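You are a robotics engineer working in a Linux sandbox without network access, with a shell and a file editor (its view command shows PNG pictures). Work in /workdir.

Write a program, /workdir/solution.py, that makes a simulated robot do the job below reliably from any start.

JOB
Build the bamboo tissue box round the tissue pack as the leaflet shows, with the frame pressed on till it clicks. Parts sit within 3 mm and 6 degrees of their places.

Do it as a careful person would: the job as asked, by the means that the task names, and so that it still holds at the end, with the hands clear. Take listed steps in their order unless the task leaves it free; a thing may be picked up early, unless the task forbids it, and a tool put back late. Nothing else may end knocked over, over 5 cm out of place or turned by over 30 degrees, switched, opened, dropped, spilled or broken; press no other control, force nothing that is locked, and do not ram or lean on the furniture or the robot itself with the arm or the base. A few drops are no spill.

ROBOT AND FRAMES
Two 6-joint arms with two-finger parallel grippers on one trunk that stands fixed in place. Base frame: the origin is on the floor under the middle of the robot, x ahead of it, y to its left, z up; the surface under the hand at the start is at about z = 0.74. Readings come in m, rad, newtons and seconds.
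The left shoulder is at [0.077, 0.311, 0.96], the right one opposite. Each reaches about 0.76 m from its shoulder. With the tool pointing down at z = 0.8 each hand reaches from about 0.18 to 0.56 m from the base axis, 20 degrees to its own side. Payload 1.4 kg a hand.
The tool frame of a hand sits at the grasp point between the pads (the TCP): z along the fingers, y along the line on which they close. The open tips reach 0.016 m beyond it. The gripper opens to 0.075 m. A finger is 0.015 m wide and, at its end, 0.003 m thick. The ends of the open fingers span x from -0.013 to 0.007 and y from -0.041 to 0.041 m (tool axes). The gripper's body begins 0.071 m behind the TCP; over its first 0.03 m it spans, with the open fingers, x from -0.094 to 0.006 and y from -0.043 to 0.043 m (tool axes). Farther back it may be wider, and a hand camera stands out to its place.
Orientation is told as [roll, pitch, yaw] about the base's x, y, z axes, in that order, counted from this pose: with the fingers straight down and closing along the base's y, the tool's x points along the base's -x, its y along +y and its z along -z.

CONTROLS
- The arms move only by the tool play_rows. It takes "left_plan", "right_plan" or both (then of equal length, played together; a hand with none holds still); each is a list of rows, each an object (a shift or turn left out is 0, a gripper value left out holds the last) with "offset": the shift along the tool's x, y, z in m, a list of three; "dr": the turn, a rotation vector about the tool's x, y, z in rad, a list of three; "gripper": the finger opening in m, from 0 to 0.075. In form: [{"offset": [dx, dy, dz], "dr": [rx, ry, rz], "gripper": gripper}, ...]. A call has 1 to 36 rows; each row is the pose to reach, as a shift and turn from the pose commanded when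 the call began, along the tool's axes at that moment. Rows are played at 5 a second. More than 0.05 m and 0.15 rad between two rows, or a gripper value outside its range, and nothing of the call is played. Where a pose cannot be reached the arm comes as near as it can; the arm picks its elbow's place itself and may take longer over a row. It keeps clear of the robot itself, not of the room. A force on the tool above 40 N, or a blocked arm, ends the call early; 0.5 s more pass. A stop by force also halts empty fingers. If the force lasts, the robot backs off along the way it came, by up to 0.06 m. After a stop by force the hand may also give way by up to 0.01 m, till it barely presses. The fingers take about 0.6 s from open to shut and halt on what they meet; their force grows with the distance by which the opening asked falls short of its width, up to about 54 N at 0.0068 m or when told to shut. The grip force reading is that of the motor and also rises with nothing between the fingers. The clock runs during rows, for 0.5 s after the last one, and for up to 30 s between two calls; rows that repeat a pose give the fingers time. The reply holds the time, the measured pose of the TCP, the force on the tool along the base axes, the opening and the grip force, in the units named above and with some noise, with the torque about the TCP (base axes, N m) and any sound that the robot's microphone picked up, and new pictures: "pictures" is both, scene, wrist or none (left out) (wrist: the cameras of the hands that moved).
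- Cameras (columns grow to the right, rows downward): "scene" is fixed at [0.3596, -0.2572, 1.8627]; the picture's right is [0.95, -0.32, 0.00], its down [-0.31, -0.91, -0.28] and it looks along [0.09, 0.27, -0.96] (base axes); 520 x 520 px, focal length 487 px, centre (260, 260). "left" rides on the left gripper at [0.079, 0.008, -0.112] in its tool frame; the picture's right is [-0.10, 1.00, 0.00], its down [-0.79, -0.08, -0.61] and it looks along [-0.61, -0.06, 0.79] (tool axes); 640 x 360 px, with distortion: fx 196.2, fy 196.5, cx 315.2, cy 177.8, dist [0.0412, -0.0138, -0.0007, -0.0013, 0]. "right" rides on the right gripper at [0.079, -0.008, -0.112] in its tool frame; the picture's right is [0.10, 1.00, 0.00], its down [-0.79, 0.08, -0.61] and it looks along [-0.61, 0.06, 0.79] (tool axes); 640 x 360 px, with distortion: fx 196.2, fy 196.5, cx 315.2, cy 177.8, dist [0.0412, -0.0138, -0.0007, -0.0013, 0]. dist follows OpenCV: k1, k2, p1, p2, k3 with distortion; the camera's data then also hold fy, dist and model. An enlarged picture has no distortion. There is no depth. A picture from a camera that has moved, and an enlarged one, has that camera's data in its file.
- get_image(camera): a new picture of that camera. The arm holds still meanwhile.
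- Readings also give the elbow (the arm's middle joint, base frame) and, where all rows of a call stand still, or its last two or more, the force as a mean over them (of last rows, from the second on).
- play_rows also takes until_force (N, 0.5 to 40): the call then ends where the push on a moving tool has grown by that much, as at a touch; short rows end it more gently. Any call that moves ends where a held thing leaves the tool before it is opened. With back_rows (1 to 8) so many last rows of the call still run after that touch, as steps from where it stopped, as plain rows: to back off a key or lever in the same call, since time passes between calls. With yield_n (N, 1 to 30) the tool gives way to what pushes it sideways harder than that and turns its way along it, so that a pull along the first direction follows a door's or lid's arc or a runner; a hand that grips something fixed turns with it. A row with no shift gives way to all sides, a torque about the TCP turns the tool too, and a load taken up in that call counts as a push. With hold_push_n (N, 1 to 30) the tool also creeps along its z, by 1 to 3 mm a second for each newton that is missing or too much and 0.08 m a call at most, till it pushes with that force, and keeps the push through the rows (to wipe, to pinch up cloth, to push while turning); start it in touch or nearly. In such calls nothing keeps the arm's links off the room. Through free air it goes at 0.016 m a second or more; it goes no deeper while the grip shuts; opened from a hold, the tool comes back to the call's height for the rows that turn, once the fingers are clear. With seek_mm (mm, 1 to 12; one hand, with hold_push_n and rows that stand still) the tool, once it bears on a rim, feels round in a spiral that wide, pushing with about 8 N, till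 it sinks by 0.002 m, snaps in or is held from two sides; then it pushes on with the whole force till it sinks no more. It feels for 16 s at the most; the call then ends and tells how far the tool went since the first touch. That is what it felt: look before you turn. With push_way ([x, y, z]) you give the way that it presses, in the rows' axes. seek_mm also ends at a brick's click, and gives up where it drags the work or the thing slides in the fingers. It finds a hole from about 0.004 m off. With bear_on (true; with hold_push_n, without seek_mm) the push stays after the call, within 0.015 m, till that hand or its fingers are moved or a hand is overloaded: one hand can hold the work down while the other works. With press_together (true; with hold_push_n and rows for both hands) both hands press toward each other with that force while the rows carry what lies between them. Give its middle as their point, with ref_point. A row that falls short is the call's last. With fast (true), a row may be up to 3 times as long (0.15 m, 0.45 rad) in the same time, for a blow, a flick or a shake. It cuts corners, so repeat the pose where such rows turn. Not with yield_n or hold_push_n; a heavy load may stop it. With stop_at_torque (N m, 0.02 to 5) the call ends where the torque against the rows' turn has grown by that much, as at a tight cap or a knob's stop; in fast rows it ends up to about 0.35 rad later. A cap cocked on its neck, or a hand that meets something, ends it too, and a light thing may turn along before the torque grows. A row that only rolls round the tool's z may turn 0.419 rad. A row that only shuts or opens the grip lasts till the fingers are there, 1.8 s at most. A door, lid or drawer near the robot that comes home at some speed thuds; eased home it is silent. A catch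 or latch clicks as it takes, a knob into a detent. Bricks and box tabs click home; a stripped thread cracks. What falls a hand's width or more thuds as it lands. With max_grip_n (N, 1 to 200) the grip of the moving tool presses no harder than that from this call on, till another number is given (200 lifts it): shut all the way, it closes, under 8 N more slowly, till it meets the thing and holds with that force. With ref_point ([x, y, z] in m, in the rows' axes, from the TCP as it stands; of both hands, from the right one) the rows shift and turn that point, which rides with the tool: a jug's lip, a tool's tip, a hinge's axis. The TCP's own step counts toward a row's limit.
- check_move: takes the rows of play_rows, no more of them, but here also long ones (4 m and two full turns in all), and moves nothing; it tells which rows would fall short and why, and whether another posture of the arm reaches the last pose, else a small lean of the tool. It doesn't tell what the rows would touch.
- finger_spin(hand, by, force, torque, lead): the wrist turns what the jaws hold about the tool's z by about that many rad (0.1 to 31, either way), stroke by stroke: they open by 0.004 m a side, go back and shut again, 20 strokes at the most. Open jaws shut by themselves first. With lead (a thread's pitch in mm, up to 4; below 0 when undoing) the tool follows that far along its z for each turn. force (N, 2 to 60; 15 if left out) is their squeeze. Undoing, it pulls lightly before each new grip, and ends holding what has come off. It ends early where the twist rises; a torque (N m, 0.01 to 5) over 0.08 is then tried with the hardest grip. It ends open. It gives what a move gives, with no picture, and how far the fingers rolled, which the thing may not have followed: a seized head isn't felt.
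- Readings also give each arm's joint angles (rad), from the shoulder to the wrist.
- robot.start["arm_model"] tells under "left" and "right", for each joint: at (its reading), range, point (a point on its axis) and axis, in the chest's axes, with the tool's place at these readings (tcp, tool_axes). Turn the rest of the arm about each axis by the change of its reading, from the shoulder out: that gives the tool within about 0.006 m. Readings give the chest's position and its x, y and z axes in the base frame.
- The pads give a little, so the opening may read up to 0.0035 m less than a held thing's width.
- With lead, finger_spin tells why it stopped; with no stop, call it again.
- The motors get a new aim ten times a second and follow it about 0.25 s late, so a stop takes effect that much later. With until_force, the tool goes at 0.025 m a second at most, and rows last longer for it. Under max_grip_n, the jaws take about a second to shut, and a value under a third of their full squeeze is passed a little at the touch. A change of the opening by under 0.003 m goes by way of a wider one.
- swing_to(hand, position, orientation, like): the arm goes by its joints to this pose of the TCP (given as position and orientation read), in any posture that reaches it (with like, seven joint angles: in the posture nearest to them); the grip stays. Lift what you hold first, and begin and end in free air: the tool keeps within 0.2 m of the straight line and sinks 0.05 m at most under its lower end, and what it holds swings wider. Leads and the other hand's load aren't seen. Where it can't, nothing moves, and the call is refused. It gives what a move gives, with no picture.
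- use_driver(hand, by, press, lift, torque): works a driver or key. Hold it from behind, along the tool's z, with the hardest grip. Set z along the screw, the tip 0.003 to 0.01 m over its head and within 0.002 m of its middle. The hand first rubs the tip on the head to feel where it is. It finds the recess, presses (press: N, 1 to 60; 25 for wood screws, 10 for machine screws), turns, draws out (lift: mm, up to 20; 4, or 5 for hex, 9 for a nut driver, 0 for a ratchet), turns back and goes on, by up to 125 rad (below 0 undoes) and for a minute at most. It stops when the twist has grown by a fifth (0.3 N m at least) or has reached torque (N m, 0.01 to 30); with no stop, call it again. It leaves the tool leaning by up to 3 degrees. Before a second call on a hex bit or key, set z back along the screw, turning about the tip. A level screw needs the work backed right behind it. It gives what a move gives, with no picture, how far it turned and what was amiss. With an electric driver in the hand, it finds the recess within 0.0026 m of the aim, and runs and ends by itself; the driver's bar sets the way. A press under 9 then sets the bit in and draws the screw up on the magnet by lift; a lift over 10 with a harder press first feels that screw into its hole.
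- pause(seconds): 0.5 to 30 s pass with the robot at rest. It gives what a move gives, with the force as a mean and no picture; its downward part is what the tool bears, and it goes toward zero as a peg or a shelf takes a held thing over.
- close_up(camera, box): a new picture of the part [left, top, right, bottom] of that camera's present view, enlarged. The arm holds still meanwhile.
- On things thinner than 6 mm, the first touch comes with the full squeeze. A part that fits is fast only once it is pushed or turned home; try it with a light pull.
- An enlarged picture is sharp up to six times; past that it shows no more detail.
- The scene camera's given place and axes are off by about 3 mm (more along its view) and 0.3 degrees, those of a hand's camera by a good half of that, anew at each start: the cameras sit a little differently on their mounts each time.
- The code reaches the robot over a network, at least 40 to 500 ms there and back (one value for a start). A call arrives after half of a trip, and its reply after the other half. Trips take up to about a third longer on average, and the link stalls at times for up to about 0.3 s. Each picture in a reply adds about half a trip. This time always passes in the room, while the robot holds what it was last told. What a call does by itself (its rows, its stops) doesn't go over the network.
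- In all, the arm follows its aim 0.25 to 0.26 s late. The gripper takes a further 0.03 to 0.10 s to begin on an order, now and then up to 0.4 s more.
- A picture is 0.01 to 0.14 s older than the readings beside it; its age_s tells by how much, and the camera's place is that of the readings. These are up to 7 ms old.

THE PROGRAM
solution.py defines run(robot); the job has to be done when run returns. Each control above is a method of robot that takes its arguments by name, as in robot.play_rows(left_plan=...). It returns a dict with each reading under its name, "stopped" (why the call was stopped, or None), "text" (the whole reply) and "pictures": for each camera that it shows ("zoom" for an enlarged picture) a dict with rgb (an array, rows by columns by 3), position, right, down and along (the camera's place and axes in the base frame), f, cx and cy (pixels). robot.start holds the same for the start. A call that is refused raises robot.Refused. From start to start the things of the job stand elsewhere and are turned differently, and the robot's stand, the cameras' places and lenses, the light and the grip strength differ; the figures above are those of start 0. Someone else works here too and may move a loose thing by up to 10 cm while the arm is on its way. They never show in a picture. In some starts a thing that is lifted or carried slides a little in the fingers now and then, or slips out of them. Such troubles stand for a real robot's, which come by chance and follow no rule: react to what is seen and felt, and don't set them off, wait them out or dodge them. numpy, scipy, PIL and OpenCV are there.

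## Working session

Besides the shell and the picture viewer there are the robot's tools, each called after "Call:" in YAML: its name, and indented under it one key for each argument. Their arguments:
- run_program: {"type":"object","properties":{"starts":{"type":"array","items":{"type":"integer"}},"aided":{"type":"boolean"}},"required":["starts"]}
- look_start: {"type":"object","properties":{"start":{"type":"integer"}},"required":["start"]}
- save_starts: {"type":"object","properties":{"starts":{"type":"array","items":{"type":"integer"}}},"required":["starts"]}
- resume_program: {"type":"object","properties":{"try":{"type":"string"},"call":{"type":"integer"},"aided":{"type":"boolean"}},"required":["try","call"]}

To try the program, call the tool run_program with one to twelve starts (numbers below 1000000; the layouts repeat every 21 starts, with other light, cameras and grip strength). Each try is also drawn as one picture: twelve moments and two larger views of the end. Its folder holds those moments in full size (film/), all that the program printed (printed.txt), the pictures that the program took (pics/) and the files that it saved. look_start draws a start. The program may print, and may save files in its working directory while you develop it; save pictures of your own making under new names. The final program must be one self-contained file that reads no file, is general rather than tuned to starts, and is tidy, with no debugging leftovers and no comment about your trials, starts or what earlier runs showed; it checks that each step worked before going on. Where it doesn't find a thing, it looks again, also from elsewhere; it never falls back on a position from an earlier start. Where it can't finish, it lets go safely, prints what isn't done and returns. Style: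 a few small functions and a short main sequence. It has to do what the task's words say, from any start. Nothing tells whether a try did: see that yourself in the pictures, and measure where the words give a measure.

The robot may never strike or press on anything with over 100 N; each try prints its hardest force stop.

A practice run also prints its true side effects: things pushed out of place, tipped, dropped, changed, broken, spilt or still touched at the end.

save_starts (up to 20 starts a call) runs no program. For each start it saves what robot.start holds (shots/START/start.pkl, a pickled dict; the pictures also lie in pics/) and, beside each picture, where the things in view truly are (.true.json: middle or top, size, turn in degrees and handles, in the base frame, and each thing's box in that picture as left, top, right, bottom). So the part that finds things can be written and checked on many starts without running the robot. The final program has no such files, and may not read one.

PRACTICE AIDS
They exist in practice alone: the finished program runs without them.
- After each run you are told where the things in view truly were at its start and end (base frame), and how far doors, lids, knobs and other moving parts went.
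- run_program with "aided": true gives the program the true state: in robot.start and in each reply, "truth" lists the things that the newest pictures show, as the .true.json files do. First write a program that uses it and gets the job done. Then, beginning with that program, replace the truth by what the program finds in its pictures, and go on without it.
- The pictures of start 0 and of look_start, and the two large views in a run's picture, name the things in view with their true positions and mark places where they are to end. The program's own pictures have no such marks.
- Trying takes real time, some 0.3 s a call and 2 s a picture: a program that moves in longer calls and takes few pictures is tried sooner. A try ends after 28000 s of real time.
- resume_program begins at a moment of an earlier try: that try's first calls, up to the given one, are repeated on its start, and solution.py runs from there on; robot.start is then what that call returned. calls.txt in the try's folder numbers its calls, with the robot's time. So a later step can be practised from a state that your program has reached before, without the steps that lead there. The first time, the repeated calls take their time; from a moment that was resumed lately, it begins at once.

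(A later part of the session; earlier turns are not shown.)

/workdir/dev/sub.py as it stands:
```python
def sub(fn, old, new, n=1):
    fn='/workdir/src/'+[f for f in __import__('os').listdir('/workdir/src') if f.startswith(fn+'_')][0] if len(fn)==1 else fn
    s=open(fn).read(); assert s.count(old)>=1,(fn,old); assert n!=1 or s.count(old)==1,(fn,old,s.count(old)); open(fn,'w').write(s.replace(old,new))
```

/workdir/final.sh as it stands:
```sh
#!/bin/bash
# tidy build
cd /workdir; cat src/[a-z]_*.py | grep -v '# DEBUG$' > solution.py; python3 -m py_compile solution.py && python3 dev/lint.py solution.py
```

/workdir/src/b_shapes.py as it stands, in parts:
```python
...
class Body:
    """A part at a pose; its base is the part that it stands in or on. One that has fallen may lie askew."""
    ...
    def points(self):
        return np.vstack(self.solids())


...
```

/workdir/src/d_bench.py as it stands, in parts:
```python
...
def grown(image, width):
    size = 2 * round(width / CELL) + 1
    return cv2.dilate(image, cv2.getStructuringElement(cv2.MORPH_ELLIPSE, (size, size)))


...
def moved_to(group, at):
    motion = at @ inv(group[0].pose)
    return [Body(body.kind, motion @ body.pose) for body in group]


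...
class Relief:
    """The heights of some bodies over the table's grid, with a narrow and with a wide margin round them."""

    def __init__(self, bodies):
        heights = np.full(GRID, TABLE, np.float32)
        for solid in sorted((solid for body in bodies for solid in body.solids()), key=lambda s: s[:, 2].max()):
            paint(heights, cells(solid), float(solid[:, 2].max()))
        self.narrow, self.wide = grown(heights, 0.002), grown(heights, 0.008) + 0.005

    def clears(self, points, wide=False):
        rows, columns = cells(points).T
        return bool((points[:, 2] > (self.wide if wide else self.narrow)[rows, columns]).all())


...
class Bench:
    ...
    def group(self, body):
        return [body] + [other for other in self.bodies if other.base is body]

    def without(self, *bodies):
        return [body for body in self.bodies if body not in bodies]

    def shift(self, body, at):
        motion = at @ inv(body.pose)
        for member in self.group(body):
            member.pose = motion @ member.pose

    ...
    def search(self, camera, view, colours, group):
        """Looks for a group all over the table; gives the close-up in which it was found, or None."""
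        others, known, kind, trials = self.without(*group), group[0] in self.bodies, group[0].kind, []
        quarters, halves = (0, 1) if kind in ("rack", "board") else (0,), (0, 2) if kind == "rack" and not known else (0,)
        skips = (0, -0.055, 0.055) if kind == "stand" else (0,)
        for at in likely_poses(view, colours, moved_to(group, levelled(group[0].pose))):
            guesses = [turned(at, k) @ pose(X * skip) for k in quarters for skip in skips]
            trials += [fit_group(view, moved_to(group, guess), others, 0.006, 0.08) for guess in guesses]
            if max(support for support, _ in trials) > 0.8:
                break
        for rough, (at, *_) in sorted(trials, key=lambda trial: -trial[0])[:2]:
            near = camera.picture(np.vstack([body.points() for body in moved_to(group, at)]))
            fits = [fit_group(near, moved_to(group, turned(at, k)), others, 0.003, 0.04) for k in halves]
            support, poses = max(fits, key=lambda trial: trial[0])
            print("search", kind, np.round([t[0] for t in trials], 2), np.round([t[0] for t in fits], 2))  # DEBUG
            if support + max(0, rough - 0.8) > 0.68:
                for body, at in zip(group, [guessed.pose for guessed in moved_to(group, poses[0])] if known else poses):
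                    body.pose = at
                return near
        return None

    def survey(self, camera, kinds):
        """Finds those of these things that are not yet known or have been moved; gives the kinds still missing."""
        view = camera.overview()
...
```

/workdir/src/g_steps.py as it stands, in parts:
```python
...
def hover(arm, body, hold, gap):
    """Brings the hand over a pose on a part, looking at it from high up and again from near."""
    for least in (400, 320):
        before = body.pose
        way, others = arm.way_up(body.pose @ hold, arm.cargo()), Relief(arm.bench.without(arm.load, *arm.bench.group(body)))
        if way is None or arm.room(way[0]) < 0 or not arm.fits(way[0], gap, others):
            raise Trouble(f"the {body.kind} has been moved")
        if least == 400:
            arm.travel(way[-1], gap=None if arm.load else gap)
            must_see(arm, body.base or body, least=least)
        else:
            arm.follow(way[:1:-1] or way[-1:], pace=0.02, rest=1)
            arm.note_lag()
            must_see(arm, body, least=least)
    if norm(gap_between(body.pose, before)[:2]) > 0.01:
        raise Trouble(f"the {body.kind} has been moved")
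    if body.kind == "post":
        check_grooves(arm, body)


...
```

```bash
cd /workdir && sed -n 118,170p runs/046_start365/out.txt; sed -n 285,335p src/e_arm.py; sed -n 1,50p src/f_plan.py
```

```text
    #118 t249.8 play_ l n6  [0.3047, 0.0059, 0.7925] F [-0.2, -0.3, -0.7] gap 0.0709 55.1 
   wide board 0.76 0.76 -0.1 [-0.3 -0.   0.2  0.1 -0.4 -0. ]
  look025 l tool [ 0.1  0.2  0.3  0.2 -0.2  0. ] | board 0.76/191 [-0.3 -0.2  0.1 -0.2  0.3 -0. ] || inhand true [11.8  2.7 22. ] est [12.2  0.  19.1] tilt 2
    #121 t253.2 play_ l n5 {'until_force': 8} [0.3016, 0.0041, 0.78] F [-1.3, 0.6, 2.6] gap 0.0709 54.9 ["stopped in row 5 (left hand): the force on the tool changed by as much as was asked; the commanded pose now lies on the row's line, as far along as the tool got"]
    #122 t254.5 play_ l n2 {'until_force': 8} [0.3011, 0.0037, 0.7798] F [0.9, -0.4, 1.2] gap 0.0709 55.1 ["stopped in row 2 (left hand): the force on the tool changed by as much as was asked; the commanded pose now lies on the row's line, as far along as the tool got"]
    #123 t255.8 play_ l n1  [0.3017, 0.0033, 0.7795] F [-1.1, 0.4, -0.1] gap 0.075 0.0 
    #124 t257.1 play_ l n3  [0.3031, 0.0039, 0.8066] F [-0.1, 0.0, -1.2] gap 0.075 0.0 
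  look026 l tool [-0.3  0.  -1.3 -0.1 -1.1  0. ] | board 0.89/197 [ 1.2  0.9 -0.  -0.   0.  -0. ]
===== pack
PLAN pack ('left', 0.09, array([-1.79,  0.  , 38.28]), 0.2) None
    #127 t260.4 play_ l n4  [0.3032, 0.004, 0.8968] F [-0.7, -0.1, 0.0] gap 0.075 0.0 
    #128 t265.7 play_ l n23  [0.569, 0.366, 0.8906] F [3.6, -0.9, -0.7] gap 0.0711 0.0 
    #129 t266.6 swing l n0  [0.5671, 0.365, 0.8928] F [3.8, 0.0, -0.1] gap 0.0711 0.1 
  look027 l tool [-1.2  0.6 -1.1  0.   0.3 -0.2] | pack 0.98/91 [ 0.1  0.7  0.   0.   0.  -0.3]
TROUBLE the pack has been moved
    #132 t275.8 play_ l n35  [0.0201, 0.5832, 0.9766] F [0.0, 2.0, 0.2] gap 0.0711 0.1 
TRUTH board[301  -1 751]y-1350t0 post[496 303 794]y-970t0 post[490 248 794]y-70t0 post[483 193 794]y-70t0 post[476 139 794]y830t0 short panel[ 492 -158  783]y-1100t0 short panel[ 531 -172  783]y-1100t0 long panel[ 571 -187  783]y-1100t0 long panel[ 610 -201  783]y-1100t0 pack[576 363 765]y-950t0 plate[ 380 -202  745]y-1200t0 lid[ 751 -166  747]y-260t0 frame[ 449 -389  746]y-1090t0
still frame 0.96 [ 0.3  1.4  0.   0.   0.  -0.2]
still lid 0.95 [ 0.4 -0.5  0.   0.   0.  -0.3]
still stand 0.9 [ 1.1 -0.3  0.  -0.  -0.   0.2]
still rack 0.94 [ 0.6  0.3  0.   0.   0.  -0. ]
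still board 0.95 [ 1.1 -0.6  0.  -0.   0.   0.2]
still plate 0.95 [0.6 1.1 0.  0.  0.  0.2]
still pack 0.67 [-0.4 -0.3  0.   0.  -0.   0.1]
search pack [0.67 0.49 0.41] [0.94]
SURVEY missing [] []
===== pack
PLAN pack ('left', 0.11, array([-1.79,  0.  , 38.28]), 0.2) None
    #135 t286.5 play_ l n35  [0.5698, 0.3649, 0.8964] F [-1.7, -0.4, -0.7] gap 0.0711 0.0 
  look028 l tool [ 0.4 -1.4  0.5 -0.   0.1  0. ] | pack 0.98/90 [-0.1  1.  -0.   0.  -0.  -0.2]
TROUBLE the pack has been moved
    #138 t295.7 play_ l n35  [0.0195, 0.585, 0.9773] F [-1.2, 2.2, 0.5] gap 0.0711 0.0 
TRUTH board[301  -1 751]y-1350t0 post[496 303 794]y-970t0 post[490 248 794]y-70t0 post[483 193 794]y-70t0 post[476 139 794]y830t0 short panel[ 492 -158  783]y-1100t0 short panel[ 531 -172  783]y-1100t0 long panel[ 571 -187  783]y-1100t0 long panel[ 610 -201  783]y-1100t0 pack[576 363 765]y-950t0 plate[ 380 -202  745]y-1200t0 lid[ 751 -166  747]y-260t0 frame[ 449 -389  746]y-1090t0
still frame 0.96 [ 0.3  1.4  0.   0.   0.  -0.2]
still lid 0.95 [ 0.4 -0.4  0.   0.   0.  -0.3]
still stand 0.9 [ 1.1 -0.2  0.  -0.  -0.   0.1]
still rack 0.94 [ 0.6  0.4  0.   0.   0.  -0. ]
still board 0.95 [ 1.1 -0.6  0.  -0.   0.   0.2]
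still plate 0.95 [0.6 1.1 0.  0.  0.  0.2]
still pack 0.67 [-0.2 -0.5  0.   0.  -0.   0. ]
search pack [0.67 0.49 0.41] [0.94]
SURVEY missing [] []
===== pack
PLAN pack ('left', 0.09, array([-1.79,  0.  , 38.28]), 0.2) None
    #141 t306.5 play_ l n35  [0.5676, 0.3628, 0.896] F [-2.9, -0.1, -1.2] gap 0.0711 0.1 
  look029 l tool [ 0.1 -0.4 -0.   0.1  0.1 -0. ] | pack 0.98/91 [-0.1  0.7 -0.  -0.  -0.  -0.3]
TROUBLE the pack has been moved
    #144 t315.7 play_ l n35  [0.0215, 0.5826, 0.9764] F [-0.3, 1.5, 1.0] gap 0.0711 0.1 
TRUTH board[301  -1 751]y-1350t0 post[496 303 794]y-970t0 post[490 248 794]y-70t0 post[483 193 794]y-70t0 post[476 139 794]y830t0 short panel[ 492 -158  783]y-1100t0 short panel[ 531 -172  783]y-1100t0 long panel[ 571 -187  783]y-1100t0 long panel[ 610 -201  783]y-1100t0 pack[576 363 765]y-950t0 plate[ 380 -202  745]y-1200t0 lid[ 751 -166  747]y-260t0 frame[ 449 -389  746]y-1090t0
still frame 0.96 [ 0.3  1.4  0.   0.   0.  -0.2]
still lid 0.95 [ 0.4 -0.4  0.   0.   0.  -0.3]
still stand 0.9 [ 1.1  0.1  0.  -0.  -0.   0.1]
still rack 0.94 [ 0.6  0.4  0.   0.   0.  -0. ]
        doubt = np.linalg.cholesky(rates @ self.covariance @ rates.T + MODEL_NOISE)
        if self.load:
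            self.load.pose = tool @ self.first_grip
        fit = self.fit(view, things, focus, doubt, loose)
        for body in [body for body in focus if not body.base and not body.fallen and body not in loose]:
            group = self.bench.group(body)
            for spread, enough in ((SLID, 1.0), (3 * SLID, 0.55)) if body is self.load else ((PUSHED, 0.8),):
                if fit.support(*group) > enough:
                    break
                wider = {**loose, body: spread}
                other = self.fit(view, things, focus, doubt, wider)
                print("   wide", body.kind, round(fit.support(*group), 2), round(other.support(*group), 2), round(other.score - fit.score, 1), mm(gap_between(inv(tool) @ other.pose_of(body), inv(tool) @ body.pose)))  # DEBUG
                risen = body is self.load and body.kind not in PANELS and other.pose_of(body)[2, 3] > fit.pose_of(body)[2, 3]
                if other.support(*group) > fit.support(*group) + (0.3 if risen else 0.1) and other.score > fit.score + 3:
                    print("SHIFTED", body.kind)  # DEBUG
                    fit, loose = other, wider
        record(self, fit, focus)  # DEBUG
        needed = [0.3 if body is self.load else 0.62 if loose.get(body) is PUSHED else 0.45 for body in focus]
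        if any(fit.support(*self.bench.group(body)) < share for body, share in zip(focus, needed)):
            return False
        back = inv(fit.motions()[0])
        found = [body for body in things if body in focus or not body.base and fit.support(*self.bench.group(body)) > 0.45]
        for body, at in [(body, back @ fit.pose_of(body)) for body in found]:
            self.bench.shift(body, at)
            if body.fallen and body in focus:
                self.bench.rest(body, body.points().mean(axis=0) - view.camera[:3, 3])
        if things:
            self.learn(self.reading, back @ tool, doubt @ inv(fit.information)[:6, :6] @ doubt.T)
        if self.load:
            self.grip = inv(tool) @ fit.pose_of(self.load)
            self.first_grip = self.grip if self.load in loose else self.first_grip
            self.load.pose = self.tool @ self.grip
        self.view, view.camera = view, self.tool @ self.mount
        return True

    def calibrate(self):
        """Looks at the nearest things in several postures."""
        shoulder, fingers = SHOULDER[self.hand], False
        things = self.bench.all("stand", "rack", "board", "frame") or self.bench.bodies
        things = sorted(things, key=lambda body: norm(body.pose[:3, 3] - shoulder))[:2]
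        postures = ((0, 0, 0), (1.4, 0, 0), (1.2, 0.2, -0.4), (0, 0.4, 0), (-1.4, 0, 0), (0.3, 0, 0), (-0.6, 0.2, 0))
        for (roll, tilt, lean), thing in zip(postures, itertools.cycle(things)):
            way = thing.pose[:3, 3] - shoulder
            tool = tool_at((0, 0, 0), math.atan2(way[1], way[0]) + roll * SIDE[self.hand], tilt, lean * SIDE[self.hand])
            camera = tool @ self.mount
            aim = camera[:3, 3] + camera[:3, 2] * (camera[2, 3] + 0.17) / -camera[2, 2]
            tool = shifted(tool, thing.pose[:3, 3] - aim)
            tool = self.within_reach(shifted(tool, X * max(0.0, 0.22 - tool[0, 3])), 0.15)
            if tool is None:
                continue
            self.travel(tool, gap=WIDE_OPEN)


# ---------------------------------------------------------------- planning grasps and moves

Grasp = namedtuple("Grasp", "tool width gap cost lying", defaults=[False])
Move = namedtuple("Move", "arm grasp place cost")
Pull = namedtuple("Pull", "arm tool stroke")
Rake = namedtuple("Rake", "arm part grip")

# For each hold: quarter turns, offset across the part, width there, opening, height of the tips, slides along it, cost.
HOLDS = {
    "board": [((0,), 0, 72, 75, 16, (0, 10, 20), 0)],
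    "pack": [((0,), 0, 58, 71, 22, (0, 17, 34), 0)],
    "post": [((0, 1), 0, 20, 34, 48, (0,), 0)],
    "plate": [((0,), 0, 56, 66, 1.5, (0, 15, 30), 0), ((0, 2), 21, 14, 30, 1.5, (0,), 0.2)],
    "short panel": [((0,), 0, 4, 16, 61, (0, 12, 24), 0)],
    "long panel": [((0,), 0, 4, 16, 61, (0, 18, 36), 0)],
    "frame": [((0, 2), 49.5, 21, 36, 1.5, (0, 16, 32), 0), ((1, 3), 64.5, 21, 36, 1.5, (0, 18), 0.2)],
    "lid": [((0, 2), 30, 32, 48, 7.5, (0,), 0), ((1, 3), 45, 32, 50, 7.5, (0,), 0.5)],
    "rack": [((0, 2), 72.9, 14.2, 17.1, 13.5, (0, 24, 48), 0)],
    "stand": [((0,), 0, 50, 66, 6, (0, 55, 100), 0)],
}
TILTS = (0, 0.2, 0.4, 0.55, 0.7, 0.8, 0.95, -0.2, -0.4)
HOOKS = ((0, 0), (0.3, 0), (0.55, 0), (0.75, 0), (0.6, 1.57), (0.6, -1.57), (0.8, 1.57), (0.8, -1.57), (0.92, 1.57),
         (0.92, -1.57), (1.02, 1.4), (1.02, -1.4), (1.1, 1.3), (1.1, -1.3))
SLIPPERY = ("pack",)
HOLDERS = {"post": "stand", "short panel": "rack", "long panel": "rack"}
WORK_AREA = np.array([(0.19, -0.58), (0.9, 0.58)])
HANDIEST = np.array([0.3, 0.0])
EASY, FAR = 0.7, 0.68


def on_tips(point, tool, tips=blades(0.0)):
    """The tool, turned as it is, with the lowest edge of its shut fingers, or of other tips, at this point."""
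    tips = tips @ tool[:3, :3].T
    lowest = tips[tips[:, 2] < tips[:, 2].min() + 0.0005]
    return pose(point - np.r_[lowest[:, :2].mean(axis=0), lowest[:, 2].min()], tool[:3, :3])


@functools.cache
def grasps(kind):
    """The ways to hold a part, in its own frame."""
    out = []
    for quarters, offset, width, gap, height, slides, cost in HOLDS[kind]:
        for quarter, slide, flip, tilt in itertools.product(quarters, {s * d for d in slides for s in (-1, 1)}, (0, 1), TILTS):
            tool = tool_at((0, 0, 0), flip * math.pi, tilt)
            tool = shifted(pose((0, 0, on_tips(np.zeros(3), tool)[2, 3]), tool[:3, :3]), np.array([slide, offset, height]) / 1000)
            tool = shifted(tool, -tool[:3, 2] * (1, 1, 0) * (0.002 if kind == "post" else 0.009))
            out.append(Grasp(flat(0, 0, 0, quarter * math.pi / 2) @ tool, width / 1000, gap / 1000, cost + tilt ** 2 + abs(slide) / 80))
    return out
```

```bash
cd /workdir && cp -r src dev/src_bak16 && cat > /tmp/ed.py <<'EOF'
exec(open('dev/sub.py').read())
sub('d', '''    """The heights of some bodies over the table's grid, with a narrow and with a wide margin round them."""

    def __init__(self, bodies):''', '''    """The heights of some bodies over the table's grid, with a narrow and with a wide margin round them."""

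    def __init__(self, bodies, margin=0.002):''')
sub('d', "grown(heights, 0.002), grown(heights, 0.008) + 0.005", "grown(heights, margin), grown(heights, margin + 0.006) + margin + 0.003")
sub('d', '''            if support + max(0, rough - 0.8) > 0.68:
                for body, at in zip(group, [guessed.pose for guessed in moved_to(group, poses[0])] if known else poses):
                    body.pose = at
                return near
''', '''            if support + max(0, rough - 0.8) > 0.68:
                if not known:
                    for body, at in zip(group, poses):
                        body.pose = at
                elif np.abs(Body(kind, poses[0]).points() - group[0].points()).max() > 0.003:
                    self.shift(group[0], poses[0])
                return near
''')
sub('g', "Relief(arm.bench.without(arm.load, *arm.bench.group(body)))", "Relief(arm.bench.without(arm.load, *arm.bench.group(body)), 0.0)")
EOF
python3 /tmp/ed.py && ./final.sh && diff -r src dev/src_bak16
```

```text
2149 lines; longest 140 ; prints 2
diff -r src/d_bench.py dev/src_bak16/d_bench.py
116c116
<     def __init__(self, bodies, margin=0.002):
---
>     def __init__(self, bodies):
120c120
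<         self.narrow, self.wide = grown(heights, margin), grown(heights, margin + 0.006) + margin + 0.003
---
>         self.narrow, self.wide = grown(heights, 0.002), grown(heights, 0.008) + 0.005
196,200c196,197
<                 if not known:
<                     for body, at in zip(group, poses):
<                         body.pose = at
<                 elif np.abs(Body(kind, poses[0]).points() - group[0].points()).max() > 0.003:
<                     self.shift(group[0], poses[0])
---
>                 for body, at in zip(group, [guessed.pose for guessed in moved_to(group, poses[0])] if known else poses):
>                     body.pose = at
diff -r src/g_steps.py dev/src_bak16/g_steps.py
54c54
<         way, others = arm.way_up(body.pose @ hold, arm.cargo()), Relief(arm.bench.without(arm.load, *arm.bench.group(body)), 0.0)
---
>         way, others = arm.way_up(body.pose @ hold, arm.cargo()), Relief(arm.bench.without(arm.load, *arm.bench.group(body)))
```

Call:
run_program:
  starts: [365,400,401,402,403,404,405,406,407,408,409,410]

```text
start 365: the program ran to its end; ended at 977 s after 514 calls; force stops 0; side effects: none; picture: runs/047_start365/film.png
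truly, at the start (base frame, m): floor board middle [0.734, 0.1, 0.751], turned 27.0 degrees; grooved post middle [0.496, 0.303, 0.794], turned -97.0 degrees; grooved post middle [0.49, 0.248, 0.794], turned -7.0 degrees; grooved post middle [0.483, 0.193, 0.794], turned -7.0 degrees; grooved post middle [0.476, 0.139, 0.794], turned 83.0 degrees; short panel middle [0.492, -0.158, 0.783], turned -110.0 degrees; short panel middle [0.531, -0.172, 0.783], turned -110.0 degrees; long panel middle [0.571, -0.187, 0.783], turned -110.0 degrees; long panel middle [0.61, -0.201, 0.783], turned -110.0 degrees; tissue pack middle [0.576, 0.363, 0.765], turned -95.0 degrees; press plate middle [0.374, -0.01, 0.745], turned 161.0 degrees; slotted lid middle [0.751, -0.166, 0.747], turned -26.0 degrees; box frame middle [0.449, -0.389, 0.746], turned -109.0 degrees; post stand middle [0.486, 0.221, 0.749], turned -97.0 degrees
truly, at the end (base frame, m): floor board middle [0.3, -0.002, 0.751], turned -135.0 degrees; grooved post middle [0.22, -0.012, 0.792], turned 135.0 degrees; grooved post middle [0.289, -0.082, 0.792], turned -135.0 degrees; grooved post middle [0.311, 0.078, 0.792], turned 44.0 degrees; short panel middle [0.346, 0.044, 0.793], turned -45.0 degrees; short panel middle [0.255, -0.047, 0.793], turned -45.0 degrees; long panel middle [0.265, 0.033, 0.793], turned -135.0 degrees; long panel middle [0.334, -0.036, 0.793], turned -135.0 degrees; tissue pack middle [0.3, -0.002, 0.781], turned 45.0 degrees; press plate middle [0.3, -0.002, 0.811], turned -135.0 degrees; slotted lid middle [0.301, -0.002, 0.844], turned 45.0 degrees; box frame middle [0.3, -0.002, 0.837], turned -135.0 degrees

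start 400: the program ran to its end; ended at 978 s after 570 calls; force stops 0; side effects: none; picture: runs/047_start400/film.png
truly, at the start (base frame, m): floor board middle [0.604, -0.033, 0.751], turned 111.0 degrees; grooved post middle [0.478, 0.292, 0.794], turned -102.0 degrees; grooved post middle [0.466, 0.238, 0.794], turned -12.0 degrees; grooved post middle [0.455, 0.184, 0.794], turned -12.0 degrees; grooved post middle [0.443, 0.13, 0.794], turned 78.0 degrees; short panel middle [0.412, -0.225, 0.783], turned -88.0 degrees; short panel middle [0.454, -0.224, 0.783], turned -88.0 degrees; long panel middle [0.496, -0.222, 0.783], turned -88.0 degrees; long panel middle [0.538, -0.22, 0.783], turned -88.0 degrees; tissue pack middle [0.737, -0.093, 0.765], turned 89.0 degrees; press plate middle [0.749, 0.349, 0.745], turned -169.0 degrees; slotted lid middle [0.708, 0.226, 0.747], turned 93.0 degrees; box frame middle [0.583, -0.405, 0.746], turned -85.0 degrees; panel rack middle [0.475, -0.223, 0.75], turned -88.0 degrees; post stand middle [0.461, 0.211, 0.749], turned -102.0 degrees
truly, at the end (base frame, m): floor board middle [0.298, -0.003, 0.751], turned -135.0 degrees; grooved post middle [0.218, -0.015, 0.792], turned 135.0 degrees; grooved post middle [0.308, 0.077, 0.792], turned 47.0 degrees; grooved post middle [0.378, 0.008, 0.792], turned -44.0 degrees; grooved post middle [0.288, -0.084, 0.792], turned -135.0 degrees; short panel middle [0.253, -0.05, 0.793], turned 136.0 degrees; short panel middle [0.344, 0.042, 0.793], turned 136.0 degrees; long panel middle [0.333, -0.038, 0.793], turned 45.0 degrees; long panel middle [0.264, 0.031, 0.793], turned 45.0 degrees; tissue pack middle [0.299, -0.003, 0.781], turned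 46.0 degrees; press plate middle [0.297, -0.004, 0.811], turned -134.0 degrees; slotted lid middle [0.298, -0.004, 0.844], turned -134.0 degrees; box frame middle [0.298, -0.003, 0.837], turned -135.0 degrees

start 401: the program ran to its end; ended at 934 s after 498 calls; force stops 0; side effects: none; picture: runs/047_start401/film.png
truly, at the start (base frame, m): floor board middle [0.474, -0.057, 0.751], turned 163.0 degrees; grooved post middle [0.599, 0.261, 0.794], turned -126.0 degrees; grooved post middle [0.567, 0.217, 0.794], turned -36.0 degrees; grooved post middle [0.534, 0.172, 0.794], turned -36.0 degrees; grooved post middle [0.502, 0.127, 0.794], turned 54.0 degrees; short panel middle [0.401, -0.255, 0.783], turned -76.0 degrees; short panel middle [0.441, -0.245, 0.783], turned -76.0 degrees; long panel middle [0.482, -0.235, 0.783], turned -76.0 degrees; long panel middle [0.523, -0.225, 0.783], turned -76.0 degrees; tissue pack middle [0.678, -0.143, 0.765], turned 47.0 degrees; press plate middle [0.711, 0.251, 0.745], turned 101.0 degrees; slotted lid middle [0.759, 0.066, 0.747], turned -88.0 degrees; box frame middle [0.575, -0.442, 0.746], turned -40.0 degrees; panel rack middle [0.462, -0.24, 0.75], turned -76.0 degrees; post stand middle [0.55, 0.194, 0.749], turned -126.0 degrees
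truly, at the end (base frame, m): floor board middle [0.305, 0.001, 0.751], turned -135.0 degrees; grooved post middle [0.225, -0.01, 0.792], turned 135.0 degrees; grooved post middle [0.316, 0.081, 0.792], turned 45.0 degrees; grooved post middle [0.385, 0.011, 0.792], turned -46.0 degrees; grooved post middle [0.294, -0.079, 0.792], turned -135.0 degrees; short panel middle [0.26, -0.044, 0.793], turned 135.0 degrees; short panel middle [0.351, 0.046, 0.793], turned 135.0 degrees; long panel middle [0.339, -0.034, 0.793], turned 45.0 degrees; long panel middle [0.271, 0.036, 0.793], turned 45.0 degrees; tissue pack middle [0.304, 0.001, 0.781], turned 45.0 degrees; press plate middle [0.304, 0.002, 0.811], turned -135.0 degrees; slotted lid middle [0.305, 0.0, 0.844], turned 45.0 degrees; box frame middle [0.305, 0.001, 0.837], turned 45.0 degrees

start 402: the program ran to its end; ended at 831 s after 487 calls; force stops 0; side effects: none; picture: runs/047_start402/film.png
truly, at the start (base frame, m): floor board middle [0.401, 0.035, 0.751], turned 2.0 degrees; grooved post middle [0.443, 0.337, 0.794], turned -124.0 degrees; grooved post middle [0.413, 0.291, 0.794], turned -34.0 degrees; grooved post middle [0.382, 0.245, 0.794], turned -34.0 degrees; grooved post middle [0.352, 0.199, 0.794], turned 56.0 degrees; short panel middle [0.476, -0.187, 0.783], turned -98.0 degrees; short panel middle [0.517, -0.193, 0.783], turned -98.0 degrees; long panel middle [0.559, -0.199, 0.783], turned -98.0 degrees; long panel middle [0.6, -0.205, 0.783], turned -98.0 degrees; tissue pack middle [0.615, 0.457, 0.765], turned 98.0 degrees; press plate middle [0.586, 0.324, 0.745], turned 4.0 degrees; slotted lid middle [0.694, 0.028, 0.747], turned -40.0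 degrees; box frame middle [0.527, -0.429, 0.746], turned 5.0 degrees; post stand middle [0.397, 0.268, 0.749], turned -124.0 degrees; panel rack middle [0.538, -0.196, 0.75], turned -98.0 degrees
truly, at the end (base frame, m): floor board middle [0.296, 0.002, 0.751], turned 45.0 degrees; grooved post middle [0.307, 0.082, 0.792], turned 45.0 degrees; grooved post middle [0.376, 0.013, 0.792], turned -45.0 degrees; grooved post middle [0.286, -0.078, 0.792], turned -135.0 degrees; short panel middle [0.252, -0.044, 0.793], turned 135.0 degrees; short panel middle [0.342, 0.047, 0.793], turned 135.0 degrees; long panel middle [0.331, -0.032, 0.793], turned -135.0 degrees; long panel middle [0.263, 0.037, 0.793], turned -135.0 degrees; tissue pack middle [0.297, 0.002, 0.781], turned -135.0 degrees; press plate middle [0.296, 0.001, 0.811], turned 45.0 degrees; slotted lid middle [0.296, 0.002, 0.844], turned 45.0 degrees; box frame middle [0.296, 0.002, 0.837], turned 45.0 degrees

start 403: the program ran to its end; ended at 889 s after 490 calls; force stops 0; side effects: none; picture: runs/047_start403/film.png
truly, at the start (base frame, m): floor board middle [0.432, 0.122, 0.751], turned -53.0 degrees; grooved post middle [0.524, 0.434, 0.794], turned -84.0 degrees; grooved post middle [0.53, 0.38, 0.794], turned 6.0 degrees; grooved post middle [0.536, 0.325, 0.794], turned 6.0 degrees; grooved post middle [0.542, 0.27, 0.794], turned 96.0 degrees; short panel middle [0.558, -0.085, 0.783], turned -115.0 degrees; short panel middle [0.596, -0.103, 0.783], turned -115.0 degrees; long panel middle [0.634, -0.121, 0.783], turned -115.0 degrees; long panel middle [0.672, -0.139, 0.783], turned -115.0 degrees; tissue pack middle [0.394, 0.316, 0.765], turned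 -4.0 degrees; press plate middle [0.71, 0.482, 0.745], turned 139.0 degrees; slotted lid middle [0.631, 0.074, 0.747], turned -107.0 degrees; box frame middle [0.504, -0.316, 0.746], turned -98.0 degrees; panel rack middle [0.615, -0.112, 0.75], turned -115.0 degrees; post stand middle [0.533, 0.352, 0.749], turned -84.0 degrees
truly, at the end (base frame, m): floor board middle [0.304, 0.008, 0.751], turned 45.0 degrees; grooved post middle [0.294, -0.072, 0.792], turned -135.0 degrees; grooved post middle [0.384, 0.019, 0.792], turned -45.0 degrees; short panel middle [0.26, -0.038, 0.793], turned -45.0 degrees; short panel middle [0.35, 0.053, 0.793], turned -44.0 degrees; long panel middle [0.339, -0.026, 0.793], turned -135.0 degrees; long panel middle [0.27, 0.043, 0.793], turned -135.0 degrees; tissue pack middle [0.305, 0.008, 0.781], turned 45.0 degrees; press plate middle [0.303, 0.007, 0.811], turned -135.0 degrees; slotted lid middle [0.304, 0.008, 0.844], turned -135.0 degrees; box frame middle [0.304, 0.008, 0.837], turned -135.0 degrees

start 404: the program ran to its end; ended at 891 s after 516 calls; force stops 0; side effects: none; picture: runs/047_start404/film.png
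truly, at the start (base frame, m): floor board middle [0.478, 0.133, 0.751], turned -118.0 degrees; grooved post middle [0.356, 0.436, 0.794], turned -65.0 degrees; grooved post middle [0.379, 0.386, 0.794], turned 25.0 degrees; grooved post middle [0.403, 0.336, 0.794], turned 25.0 degrees; grooved post middle [0.426, 0.286, 0.794], turned 115.0 degrees; short panel middle [0.515, -0.116, 0.783], turned -81.0 degrees; short panel middle [0.556, -0.11, 0.783], turned -81.0 degrees; long panel middle [0.598, -0.103, 0.783], turned -81.0 degrees; long panel middle [0.639, -0.097, 0.783], turned -81.0 degrees; tissue pack middle [0.634, 0.312, 0.765], turned -115.0 degrees; press plate middle [0.527, 0.406, 0.745], turned -102.0 degrees; slotted lid middle [0.664, 0.164, 0.747], turned 84.0 degrees; box frame middle [0.546, -0.289, 0.746], turned 7.0 degrees; post stand middle [0.391, 0.361, 0.749], turned -65.0 degrees
truly, at the end (base frame, m): floor board middle [0.303, -0.001, 0.751], turned -135.0 degrees; grooved post middle [0.292, -0.081, 0.792], turned -135.0 degrees; grooved post middle [0.383, 0.01, 0.792], turned -45.0 degrees; grooved post middle [0.313, 0.079, 0.792], turned 45.0 degrees; grooved post middle [0.223, -0.011, 0.792], turned 135.0 degrees; short panel middle [0.258, -0.046, 0.793], turned -45.0 degrees; short panel middle [0.349, 0.044, 0.793], turned 135.0 degrees; long panel middle [0.269, 0.034, 0.793], turned 45.0 degrees; tissue pack middle [0.303, -0.002, 0.781], turned -135.0 degrees; press plate middle [0.303, -0.002, 0.811], turned -135.0 degrees; slotted lid middle [0.302, -0.001, 0.844], turned 45.0 degrees; box frame middle [0.303, -0.001, 0.837], turned 45.0 degrees

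start 405: the program ran to its end; ended at 916 s after 501 calls; force stops 0; side effects: none; picture: runs/047_start405/film.png
truly, at the start (base frame, m): floor board middle [0.368, -0.034, 0.751], turned -152.0 degrees; grooved post middle [0.444, 0.27, 0.794], turned -103.0 degrees; grooved post middle [0.431, 0.217, 0.794], turned -13.0 degrees; grooved post middle [0.419, 0.163, 0.794], turned -13.0 degrees; grooved post middle [0.406, 0.11, 0.794], turned 77.0 degrees; short panel middle [0.412, -0.275, 0.783], turned -76.0 degrees; short panel middle [0.453, -0.265, 0.783], turned -76.0 degrees; long panel middle [0.493, -0.255, 0.783], turned -76.0 degrees; long panel middle [0.534, -0.245, 0.783], turned -76.0 degrees; tissue pack middle [0.645, 0.097, 0.765], turned 43.0 degrees; press plate middle [0.604, 0.245, 0.745], turned -12.0 degrees; slotted lid middle [0.623, -0.041, 0.747], turned -22.0 degrees; box frame middle [0.423, -0.499, 0.746], turned -74.0 degrees; panel rack middle [0.473, -0.26, 0.75], turned -76.0 degrees; post stand middle [0.425, 0.19, 0.749], turned -103.0 degrees
truly, at the end (base frame, m): floor board middle [0.305, -0.001, 0.751], turned -135.0 degrees; grooved post middle [0.225, -0.011, 0.792], turned 135.0 degrees; grooved post middle [0.316, 0.079, 0.792], turned 46.0 degrees; grooved post middle [0.385, 0.01, 0.792], turned -45.0 degrees; grooved post middle [0.294, -0.081, 0.792], turned -135.0 degrees; short panel middle [0.26, -0.047, 0.793], turned 135.0 degrees; short panel middle [0.35, 0.044, 0.793], turned 135.0 degrees; long panel middle [0.34, -0.037, 0.793], turned 45.0 degrees; long panel middle [0.27, 0.033, 0.793], turned 45.0 degrees; tissue pack middle [0.305, -0.002, 0.781], turned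 45.0 degrees; press plate middle [0.304, -0.002, 0.811], turned 45.0 degrees; slotted lid middle [0.305, -0.001, 0.844], turned 46.0 degrees; box frame middle [0.305, -0.001, 0.837], turned 45.0 degrees

start 406: the program ran to its end; ended at 1138 s after 519 calls; force stops 0; side effects: none; picture: runs/047_start406/film.png
truly, at the start (base frame, m): floor board middle [0.396, 0.004, 0.751], turned -155.0 degrees; grooved post middle [0.444, 0.332, 0.794], turned -75.0 degrees; grooved post middle [0.458, 0.279, 0.794], turned 15.0 degrees; grooved post middle [0.473, 0.226, 0.794], turned 15.0 degrees; grooved post middle [0.487, 0.173, 0.794], turned 105.0 degrees; short panel middle [0.457, -0.237, 0.783], turned -70.0 degrees; short panel middle [0.496, -0.222, 0.783], turned -70.0 degrees; long panel middle [0.536, -0.208, 0.783], turned -70.0 degrees; long panel middle [0.575, -0.193, 0.783], turned -70.0 degrees; tissue pack middle [0.604, -0.031, 0.765], turned 96.0 degrees; press plate middle [0.72, 0.333, 0.745], turned -80.0 degrees; slotted lid middle [0.755, 0.088, 0.747], turned -57.0 degrees; box frame middle [0.753, -0.174, 0.746], turned 88.0 degrees; panel rack middle [0.516, -0.215, 0.75], turned -70.0 degrees; post stand middle [0.466, 0.252, 0.749], turned -75.0 degrees
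truly, at the end (base frame, m): floor board middle [0.301, 0.0, 0.751], turned -135.0 degrees; grooved post middle [0.382, 0.01, 0.792], turned -44.0 degrees; grooved post middle [0.312, 0.08, 0.792], turned 46.0 degrees; grooved post middle [0.222, -0.01, 0.792], turned 134.0 degrees; short panel middle [0.257, -0.045, 0.793], turned 135.0 degrees; short panel middle [0.348, 0.045, 0.793], turned 135.0 degrees; long panel middle [0.336, -0.035, 0.793], turned 45.0 degrees; long panel middle [0.267, 0.035, 0.793], turned -135.0 degrees; tissue pack middle [0.301, 0.001, 0.781], turned 45.0 degrees; press plate middle [0.302, 0.001, 0.811], turned 45.0 degrees; slotted lid middle [0.302, 0.001, 0.844], turned -135.0 degrees; box frame middle [0.301, 0.0, 0.837], turned -135.0 degrees

start 407: the program ran to its end; ended at 554 s after 261 calls; force stops 0; side effects: none; picture: runs/047_start407/film.png
truly, at the start (base frame, m): floor board middle [0.734, 0.1, 0.751], turned 27.0 degrees; grooved post middle [0.496, 0.303, 0.794], turned -97.0 degrees; grooved post middle [0.49, 0.248, 0.794], turned -7.0 degrees; grooved post middle [0.483, 0.193, 0.794], turned -7.0 degrees; grooved post middle [0.476, 0.139, 0.794], turned 83.0 degrees; short panel middle [0.492, -0.158, 0.783], turned -110.0 degrees; short panel middle [0.531, -0.172, 0.783], turned -110.0 degrees; long panel middle [0.571, -0.187, 0.783], turned -110.0 degrees; long panel middle [0.61, -0.201, 0.783], turned -110.0 degrees; tissue pack middle [0.576, 0.363, 0.765], turned -95.0 degrees; press plate middle [0.374, -0.01, 0.745], turned 161.0 degrees; slotted lid middle [0.751, -0.166, 0.747], turned -26.0 degrees; box frame middle [0.449, -0.389, 0.746], turned -109.0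 degrees; post stand middle [0.486, 0.221, 0.749], turned -97.0 degrees; panel rack middle [0.551, -0.179, 0.75], turned -110.0 degrees
truly, at the end (base frame, m): floor board middle [0.3, -0.004, 0.751], turned 45.0 degrees; grooved post middle [0.496, 0.302, 0.794], turned -97.0 degrees; grooved post middle [0.49, 0.248, 0.794], turned -7.0 degrees; grooved post middle [0.569, 0.177, 0.75], turned -111.0 degrees; grooved post middle [0.289, -0.084, 0.792], turned -135.0 degrees; short panel middle [0.492, -0.158, 0.783], turned -110.0 degrees; short panel middle [0.531, -0.172, 0.783], turned -110.0 degrees; long panel middle [0.571, -0.187, 0.783], turned -110.0 degrees; long panel middle [0.61, -0.201, 0.783], turned -110.0 degrees; tissue pack middle [0.3, -0.006, 0.781], turned -135.0 degrees; press plate middle [0.38, -0.203, 0.745], turned 180.0 degrees; slotted lid middle [0.751, -0.166, 0.747], turned -26.0 degrees; box frame middle [0.449, -0.389, 0.746], turned -109.0 degrees
Stopped, as the post is not where it was. Not done: fit post 2 of 4, fit post 3 of 4, fit post 4 of 4, fit the plate, fit short panel 1 of 2, fit short panel 2 of 2, fit long panel 1 of 2, fit long panel 2 of 2, fit the frame, press the frame home, fit the lid.

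start 408: the program ran to its end; ended at 941 s after 473 calls; force stops 0; side effects: none; picture: runs/047_start408/film.png
truly, at the start (base frame, m): floor board middle [0.519, 0.055, 0.751], turned -9.0 degrees; grooved post middle [0.39, 0.372, 0.794], turned -108.0 degrees; grooved post middle [0.373, 0.32, 0.794], turned -18.0 degrees; grooved post middle [0.356, 0.268, 0.794], turned -18.0 degrees; grooved post middle [0.339, 0.216, 0.794], turned 72.0 degrees; short panel middle [0.469, -0.148, 0.783], turned -93.0 degrees; short panel middle [0.511, -0.15, 0.783], turned -93.0 degrees; long panel middle [0.553, -0.152, 0.783], turned -93.0 degrees; long panel middle [0.595, -0.154, 0.783], turned -93.0 degrees; tissue pack middle [0.703, 0.236, 0.765], turned -89.0 degrees; press plate middle [0.669, 0.443, 0.745], turned 174.0 degrees; slotted lid middle [0.566, 0.249, 0.747], turned 65.0 degrees; box frame middle [0.486, -0.352, 0.746], turned -141.0 degrees; post stand middle [0.364, 0.294, 0.749], turned -108.0 degrees; panel rack middle [0.532, -0.151, 0.75], turned -93.0 degrees
truly, at the end (base frame, m): floor board middle [0.306, -0.004, 0.751], turned 45.0 degrees; grooved post middle [0.226, -0.015, 0.792], turned 135.0 degrees; grooved post middle [0.316, 0.076, 0.792], turned 45.0 degrees; grooved post middle [0.386, 0.007, 0.792], turned -44.0 degrees; grooved post middle [0.296, -0.084, 0.792], turned -136.0 degrees; short panel middle [0.261, -0.049, 0.793], turned 135.0 degrees; short panel middle [0.351, 0.042, 0.793], turned 135.0 degrees; long panel middle [0.341, -0.039, 0.793], turned 45.0 degrees; long panel middle [0.272, 0.031, 0.793], turned -135.0 degrees; tissue pack middle [0.307, -0.004, 0.781], turned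 45.0 degrees; press plate middle [0.305, -0.004, 0.811], turned 45.0 degrees; slotted lid middle [0.306, -0.003, 0.844], turned 45.0 degrees; box frame middle [0.306, -0.004, 0.837], turned -134.0 degrees

start 409: the program ran to its end; ended at 770 s after 437 calls; force stops 0; side effects: none; picture: runs/047_start409/film.png
truly, at the start (base frame, m): floor board middle [0.36, 0.062, 0.751], turned -177.0 degrees; grooved post middle [0.37, 0.327, 0.794], turned -65.0 degrees; grooved post middle [0.393, 0.277, 0.794], turned 25.0 degrees; grooved post middle [0.416, 0.227, 0.794], turned 25.0 degrees; grooved post middle [0.439, 0.177, 0.794], turned 115.0 degrees; short panel middle [0.452, -0.095, 0.783], turned -90.0 degrees; short panel middle [0.494, -0.095, 0.783], turned -90.0 degrees; long panel middle [0.536, -0.095, 0.783], turned -90.0 degrees; long panel middle [0.578, -0.095, 0.783], turned -90.0 degrees; tissue pack middle [0.6, 0.29, 0.765], turned -84.0 degrees; press plate middle [0.643, 0.446, 0.745], turned 46.0 degrees; slotted lid middle [0.552, 0.065, 0.747], turned -105.0 degrees; box frame middle [0.486, -0.279, 0.746], turned 83.0 degrees; post stand middle [0.405, 0.252, 0.749], turned -65.0 degrees; panel rack middle [0.515, -0.095, 0.75], turned -90.0 degrees
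truly, at the end (base frame, m): floor board middle [0.302, 0.004, 0.751], turned -135.0 degrees; grooved post middle [0.291, -0.076, 0.792], turned -136.0 degrees; grooved post middle [0.382, 0.014, 0.792], turned -45.0 degrees; grooved post middle [0.313, 0.084, 0.792], turned 45.0 degrees; grooved post middle [0.222, -0.006, 0.792], turned 135.0 degrees; short panel middle [0.257, -0.041, 0.793], turned 134.0 degrees; short panel middle [0.348, 0.049, 0.793], turned 135.0 degrees; long panel middle [0.337, -0.031, 0.793], turned -136.0 degrees; long panel middle [0.268, 0.039, 0.793], turned -135.0 degrees; tissue pack middle [0.303, 0.004, 0.781], turned 45.0 degrees; press plate middle [0.302, 0.004, 0.811], turned -136.0 degrees; slotted lid middle [0.302, 0.003, 0.844], turned -135.0 degrees; box frame middle [0.302, 0.004, 0.837], turned 45.0 degrees

start 410: the program ran to its end; ended at 802 s after 464 calls; force stops 0; side effects: none; picture: runs/047_start410/film.png
truly, at the start (base frame, m): floor board middle [0.372, 0.042, 0.751], turned 107.0 degrees; grooved post middle [0.398, 0.44, 0.794], turned -95.0 degrees; grooved post middle [0.393, 0.385, 0.794], turned -5.0 degrees; grooved post middle [0.388, 0.33, 0.794], turned -5.0 degrees; grooved post middle [0.383, 0.275, 0.794], turned 85.0 degrees; short panel middle [0.501, -0.084, 0.783], turned -85.0 degrees; short panel middle [0.543, -0.08, 0.783], turned -85.0 degrees; long panel middle [0.585, -0.076, 0.783], turned -85.0 degrees; long panel middle [0.626, -0.072, 0.783], turned -85.0 degrees; tissue pack middle [0.527, 0.404, 0.765], turned -11.0 degrees; press plate middle [0.686, 0.436, 0.745], turned 125.0 degrees; slotted lid middle [0.557, 0.188, 0.747], turned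 -13.0 degrees; box frame middle [0.607, -0.268, 0.746], turned -162.0 degrees; post stand middle [0.391, 0.358, 0.749], turned -95.0 degrees
truly, at the end (base frame, m): floor board middle [0.308, 0.005, 0.751], turned -135.0 degrees; grooved post middle [0.228, -0.005, 0.792], turned 133.0 degrees; grooved post middle [0.388, 0.015, 0.792], turned -45.0 degrees; grooved post middle [0.297, -0.075, 0.792], turned -137.0 degrees; short panel middle [0.262, -0.04, 0.793], turned -46.0 degrees; short panel middle [0.354, 0.05, 0.793], turned 135.0 degrees; long panel middle [0.343, -0.03, 0.793], turned 45.0 degrees; long panel middle [0.274, 0.04, 0.793], turned 45.0 degrees; tissue pack middle [0.307, 0.005, 0.781], turned 45.0 degrees; press plate middle [0.308, 0.006, 0.811], turned -135.0 degrees; slotted lid middle [0.308, 0.004, 0.844], turned 44.0 degrees; box frame middle [0.308, 0.005, 0.837], turned -136.0 degrees
```

```bash
cd /workdir && ls runs/047_start407 runs/047_start407/pics | tail -60 | tr '\n' ' '; sed -n 170,262p runs/047_start407/calls.txt | cut -c1-170
```

```text
180_zoom.json 180_zoom.png 181_zoom.json 181_zoom.png 185_zoom.json 185_zoom.png 188_zoom.json 188_zoom.png 194_zoom.json 194_zoom.png 198_zoom.json 198_zoom.png 204_zoom.json 204_zoom.png 211_zoom.json 211_zoom.png 214_zoom.json 214_zoom.png 220_zoom.json 220_zoom.png 224_zoom.json 224_zoom.png 227_zoom.json 227_zoom.png 234_zoom.json 234_zoom.png 239_zoom.json 239_zoom.png 242_zoom.json 242_zoom.png 248_zoom.json 248_zoom.png 253_zoom.json 253_zoom.png 256_zoom.json 256_zoom.png 263_zoom.json 263_zoom.png 268_zoom.json 268_zoom.png 271_zoom.json 271_zoom.png 273_scene.json 273_scene.png 276_zoom.json 276_zoom.png 280_zoom.json 280_zoom.png 282_scene.json 282_scene.png 285_zoom.json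 285_zoom.png 288_zoom.json 288_zoom.png 291_scene.json 291_scene.png 294_zoom.json 294_zoom.png 297_zoom.json 297_zoom.png 170 325.9 s play_rows
171 327.2 s play_rows
172 328.6 s play_rows
173 329.6 s pause
174 329.7 s close_up
175 331.6 s play_rows
176 339.5 s play_rows
177 341.9 s play_rows
178 342.7 s swing_to
179 343.8 s pause
180 343.9 s close_up
181 346.6 s play_rows
182 347.6 s pause
183 347.7 s close_up
184 349.0 s play_rows
185 350.8 s play_rows
186 352.6 s play_rows
187 353.6 s play_rows
188 354.6 s pause
189 354.7 s close_up
190 361.1 s play_rows
191 362.2 s pause
192 362.3 s close_up
193 364.7 s play_rows
194 365.8 s pause
195 365.8 s close_up
196 367.2 s play_rows
197 368.4 s play_rows
198 369.2 s play_rows
199 370.2 s play_rows
200 371.6 s play_rows
201 372.6 s pause
202 372.7 s close_up
203 388.1 s play_rows
204 391.7 s play_rows
205 392.8 s pause
206 392.9 s close_up
207 395.2 s play_rows
208 396.3 s pause
209 396.4 s close_up
210 397.9 s play_rows
211 399.9 s play_rows
212 400.9 s play_rows
213 402.3 s play_rows
214 403.4 s pause
215 403.5 s close_up
216 414.8 s play_rows
217 415.6 s play_rows
218 416.7 s pause
219 416.8 s close_up
220 419.3 s play_rows
221 420.4 s pause
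222 420.4 s close_up
223 421.8 s play_rows
224 423.0 s play_rows
225 424.0 s play_rows
226 425.0 s play_rows
227 426.4 s play_rows
228 427.5 s pause
229 427.6 s close_up
230 441.4 s play_rows
231 446.4 s play_rows
232 447.5 s pause
233 447.6 s close_up
234 449.7 s play_rows
235 450.8 s pause
236 450.9 s close_up
237 457.5 s play_rows
238 457.5 s get_image
239 479.8 s play_rows
240 480.9 s pause
241 481.0 s close_up
242 483.1 s play_rows
243 484.2 s pause
244 484.3 s close_up
245 490.9 s play_rows
246 491.0 s get_image
247 511.8 s play_rows
248 512.8 s pause
249 512.9 s close_up
250 515.0 s play_rows
251 516.1 s pause
252 516.2 s close_up
253 522.8 s play_rows
254 522.9 s get_image
255 543.4 s play_rows
256 544.4 s pause
257 544.5 s close_up
258 546.6 s play_rows
259 547.7 s pause
260 547.8 s close_up
261 554.3 s play_rows
```

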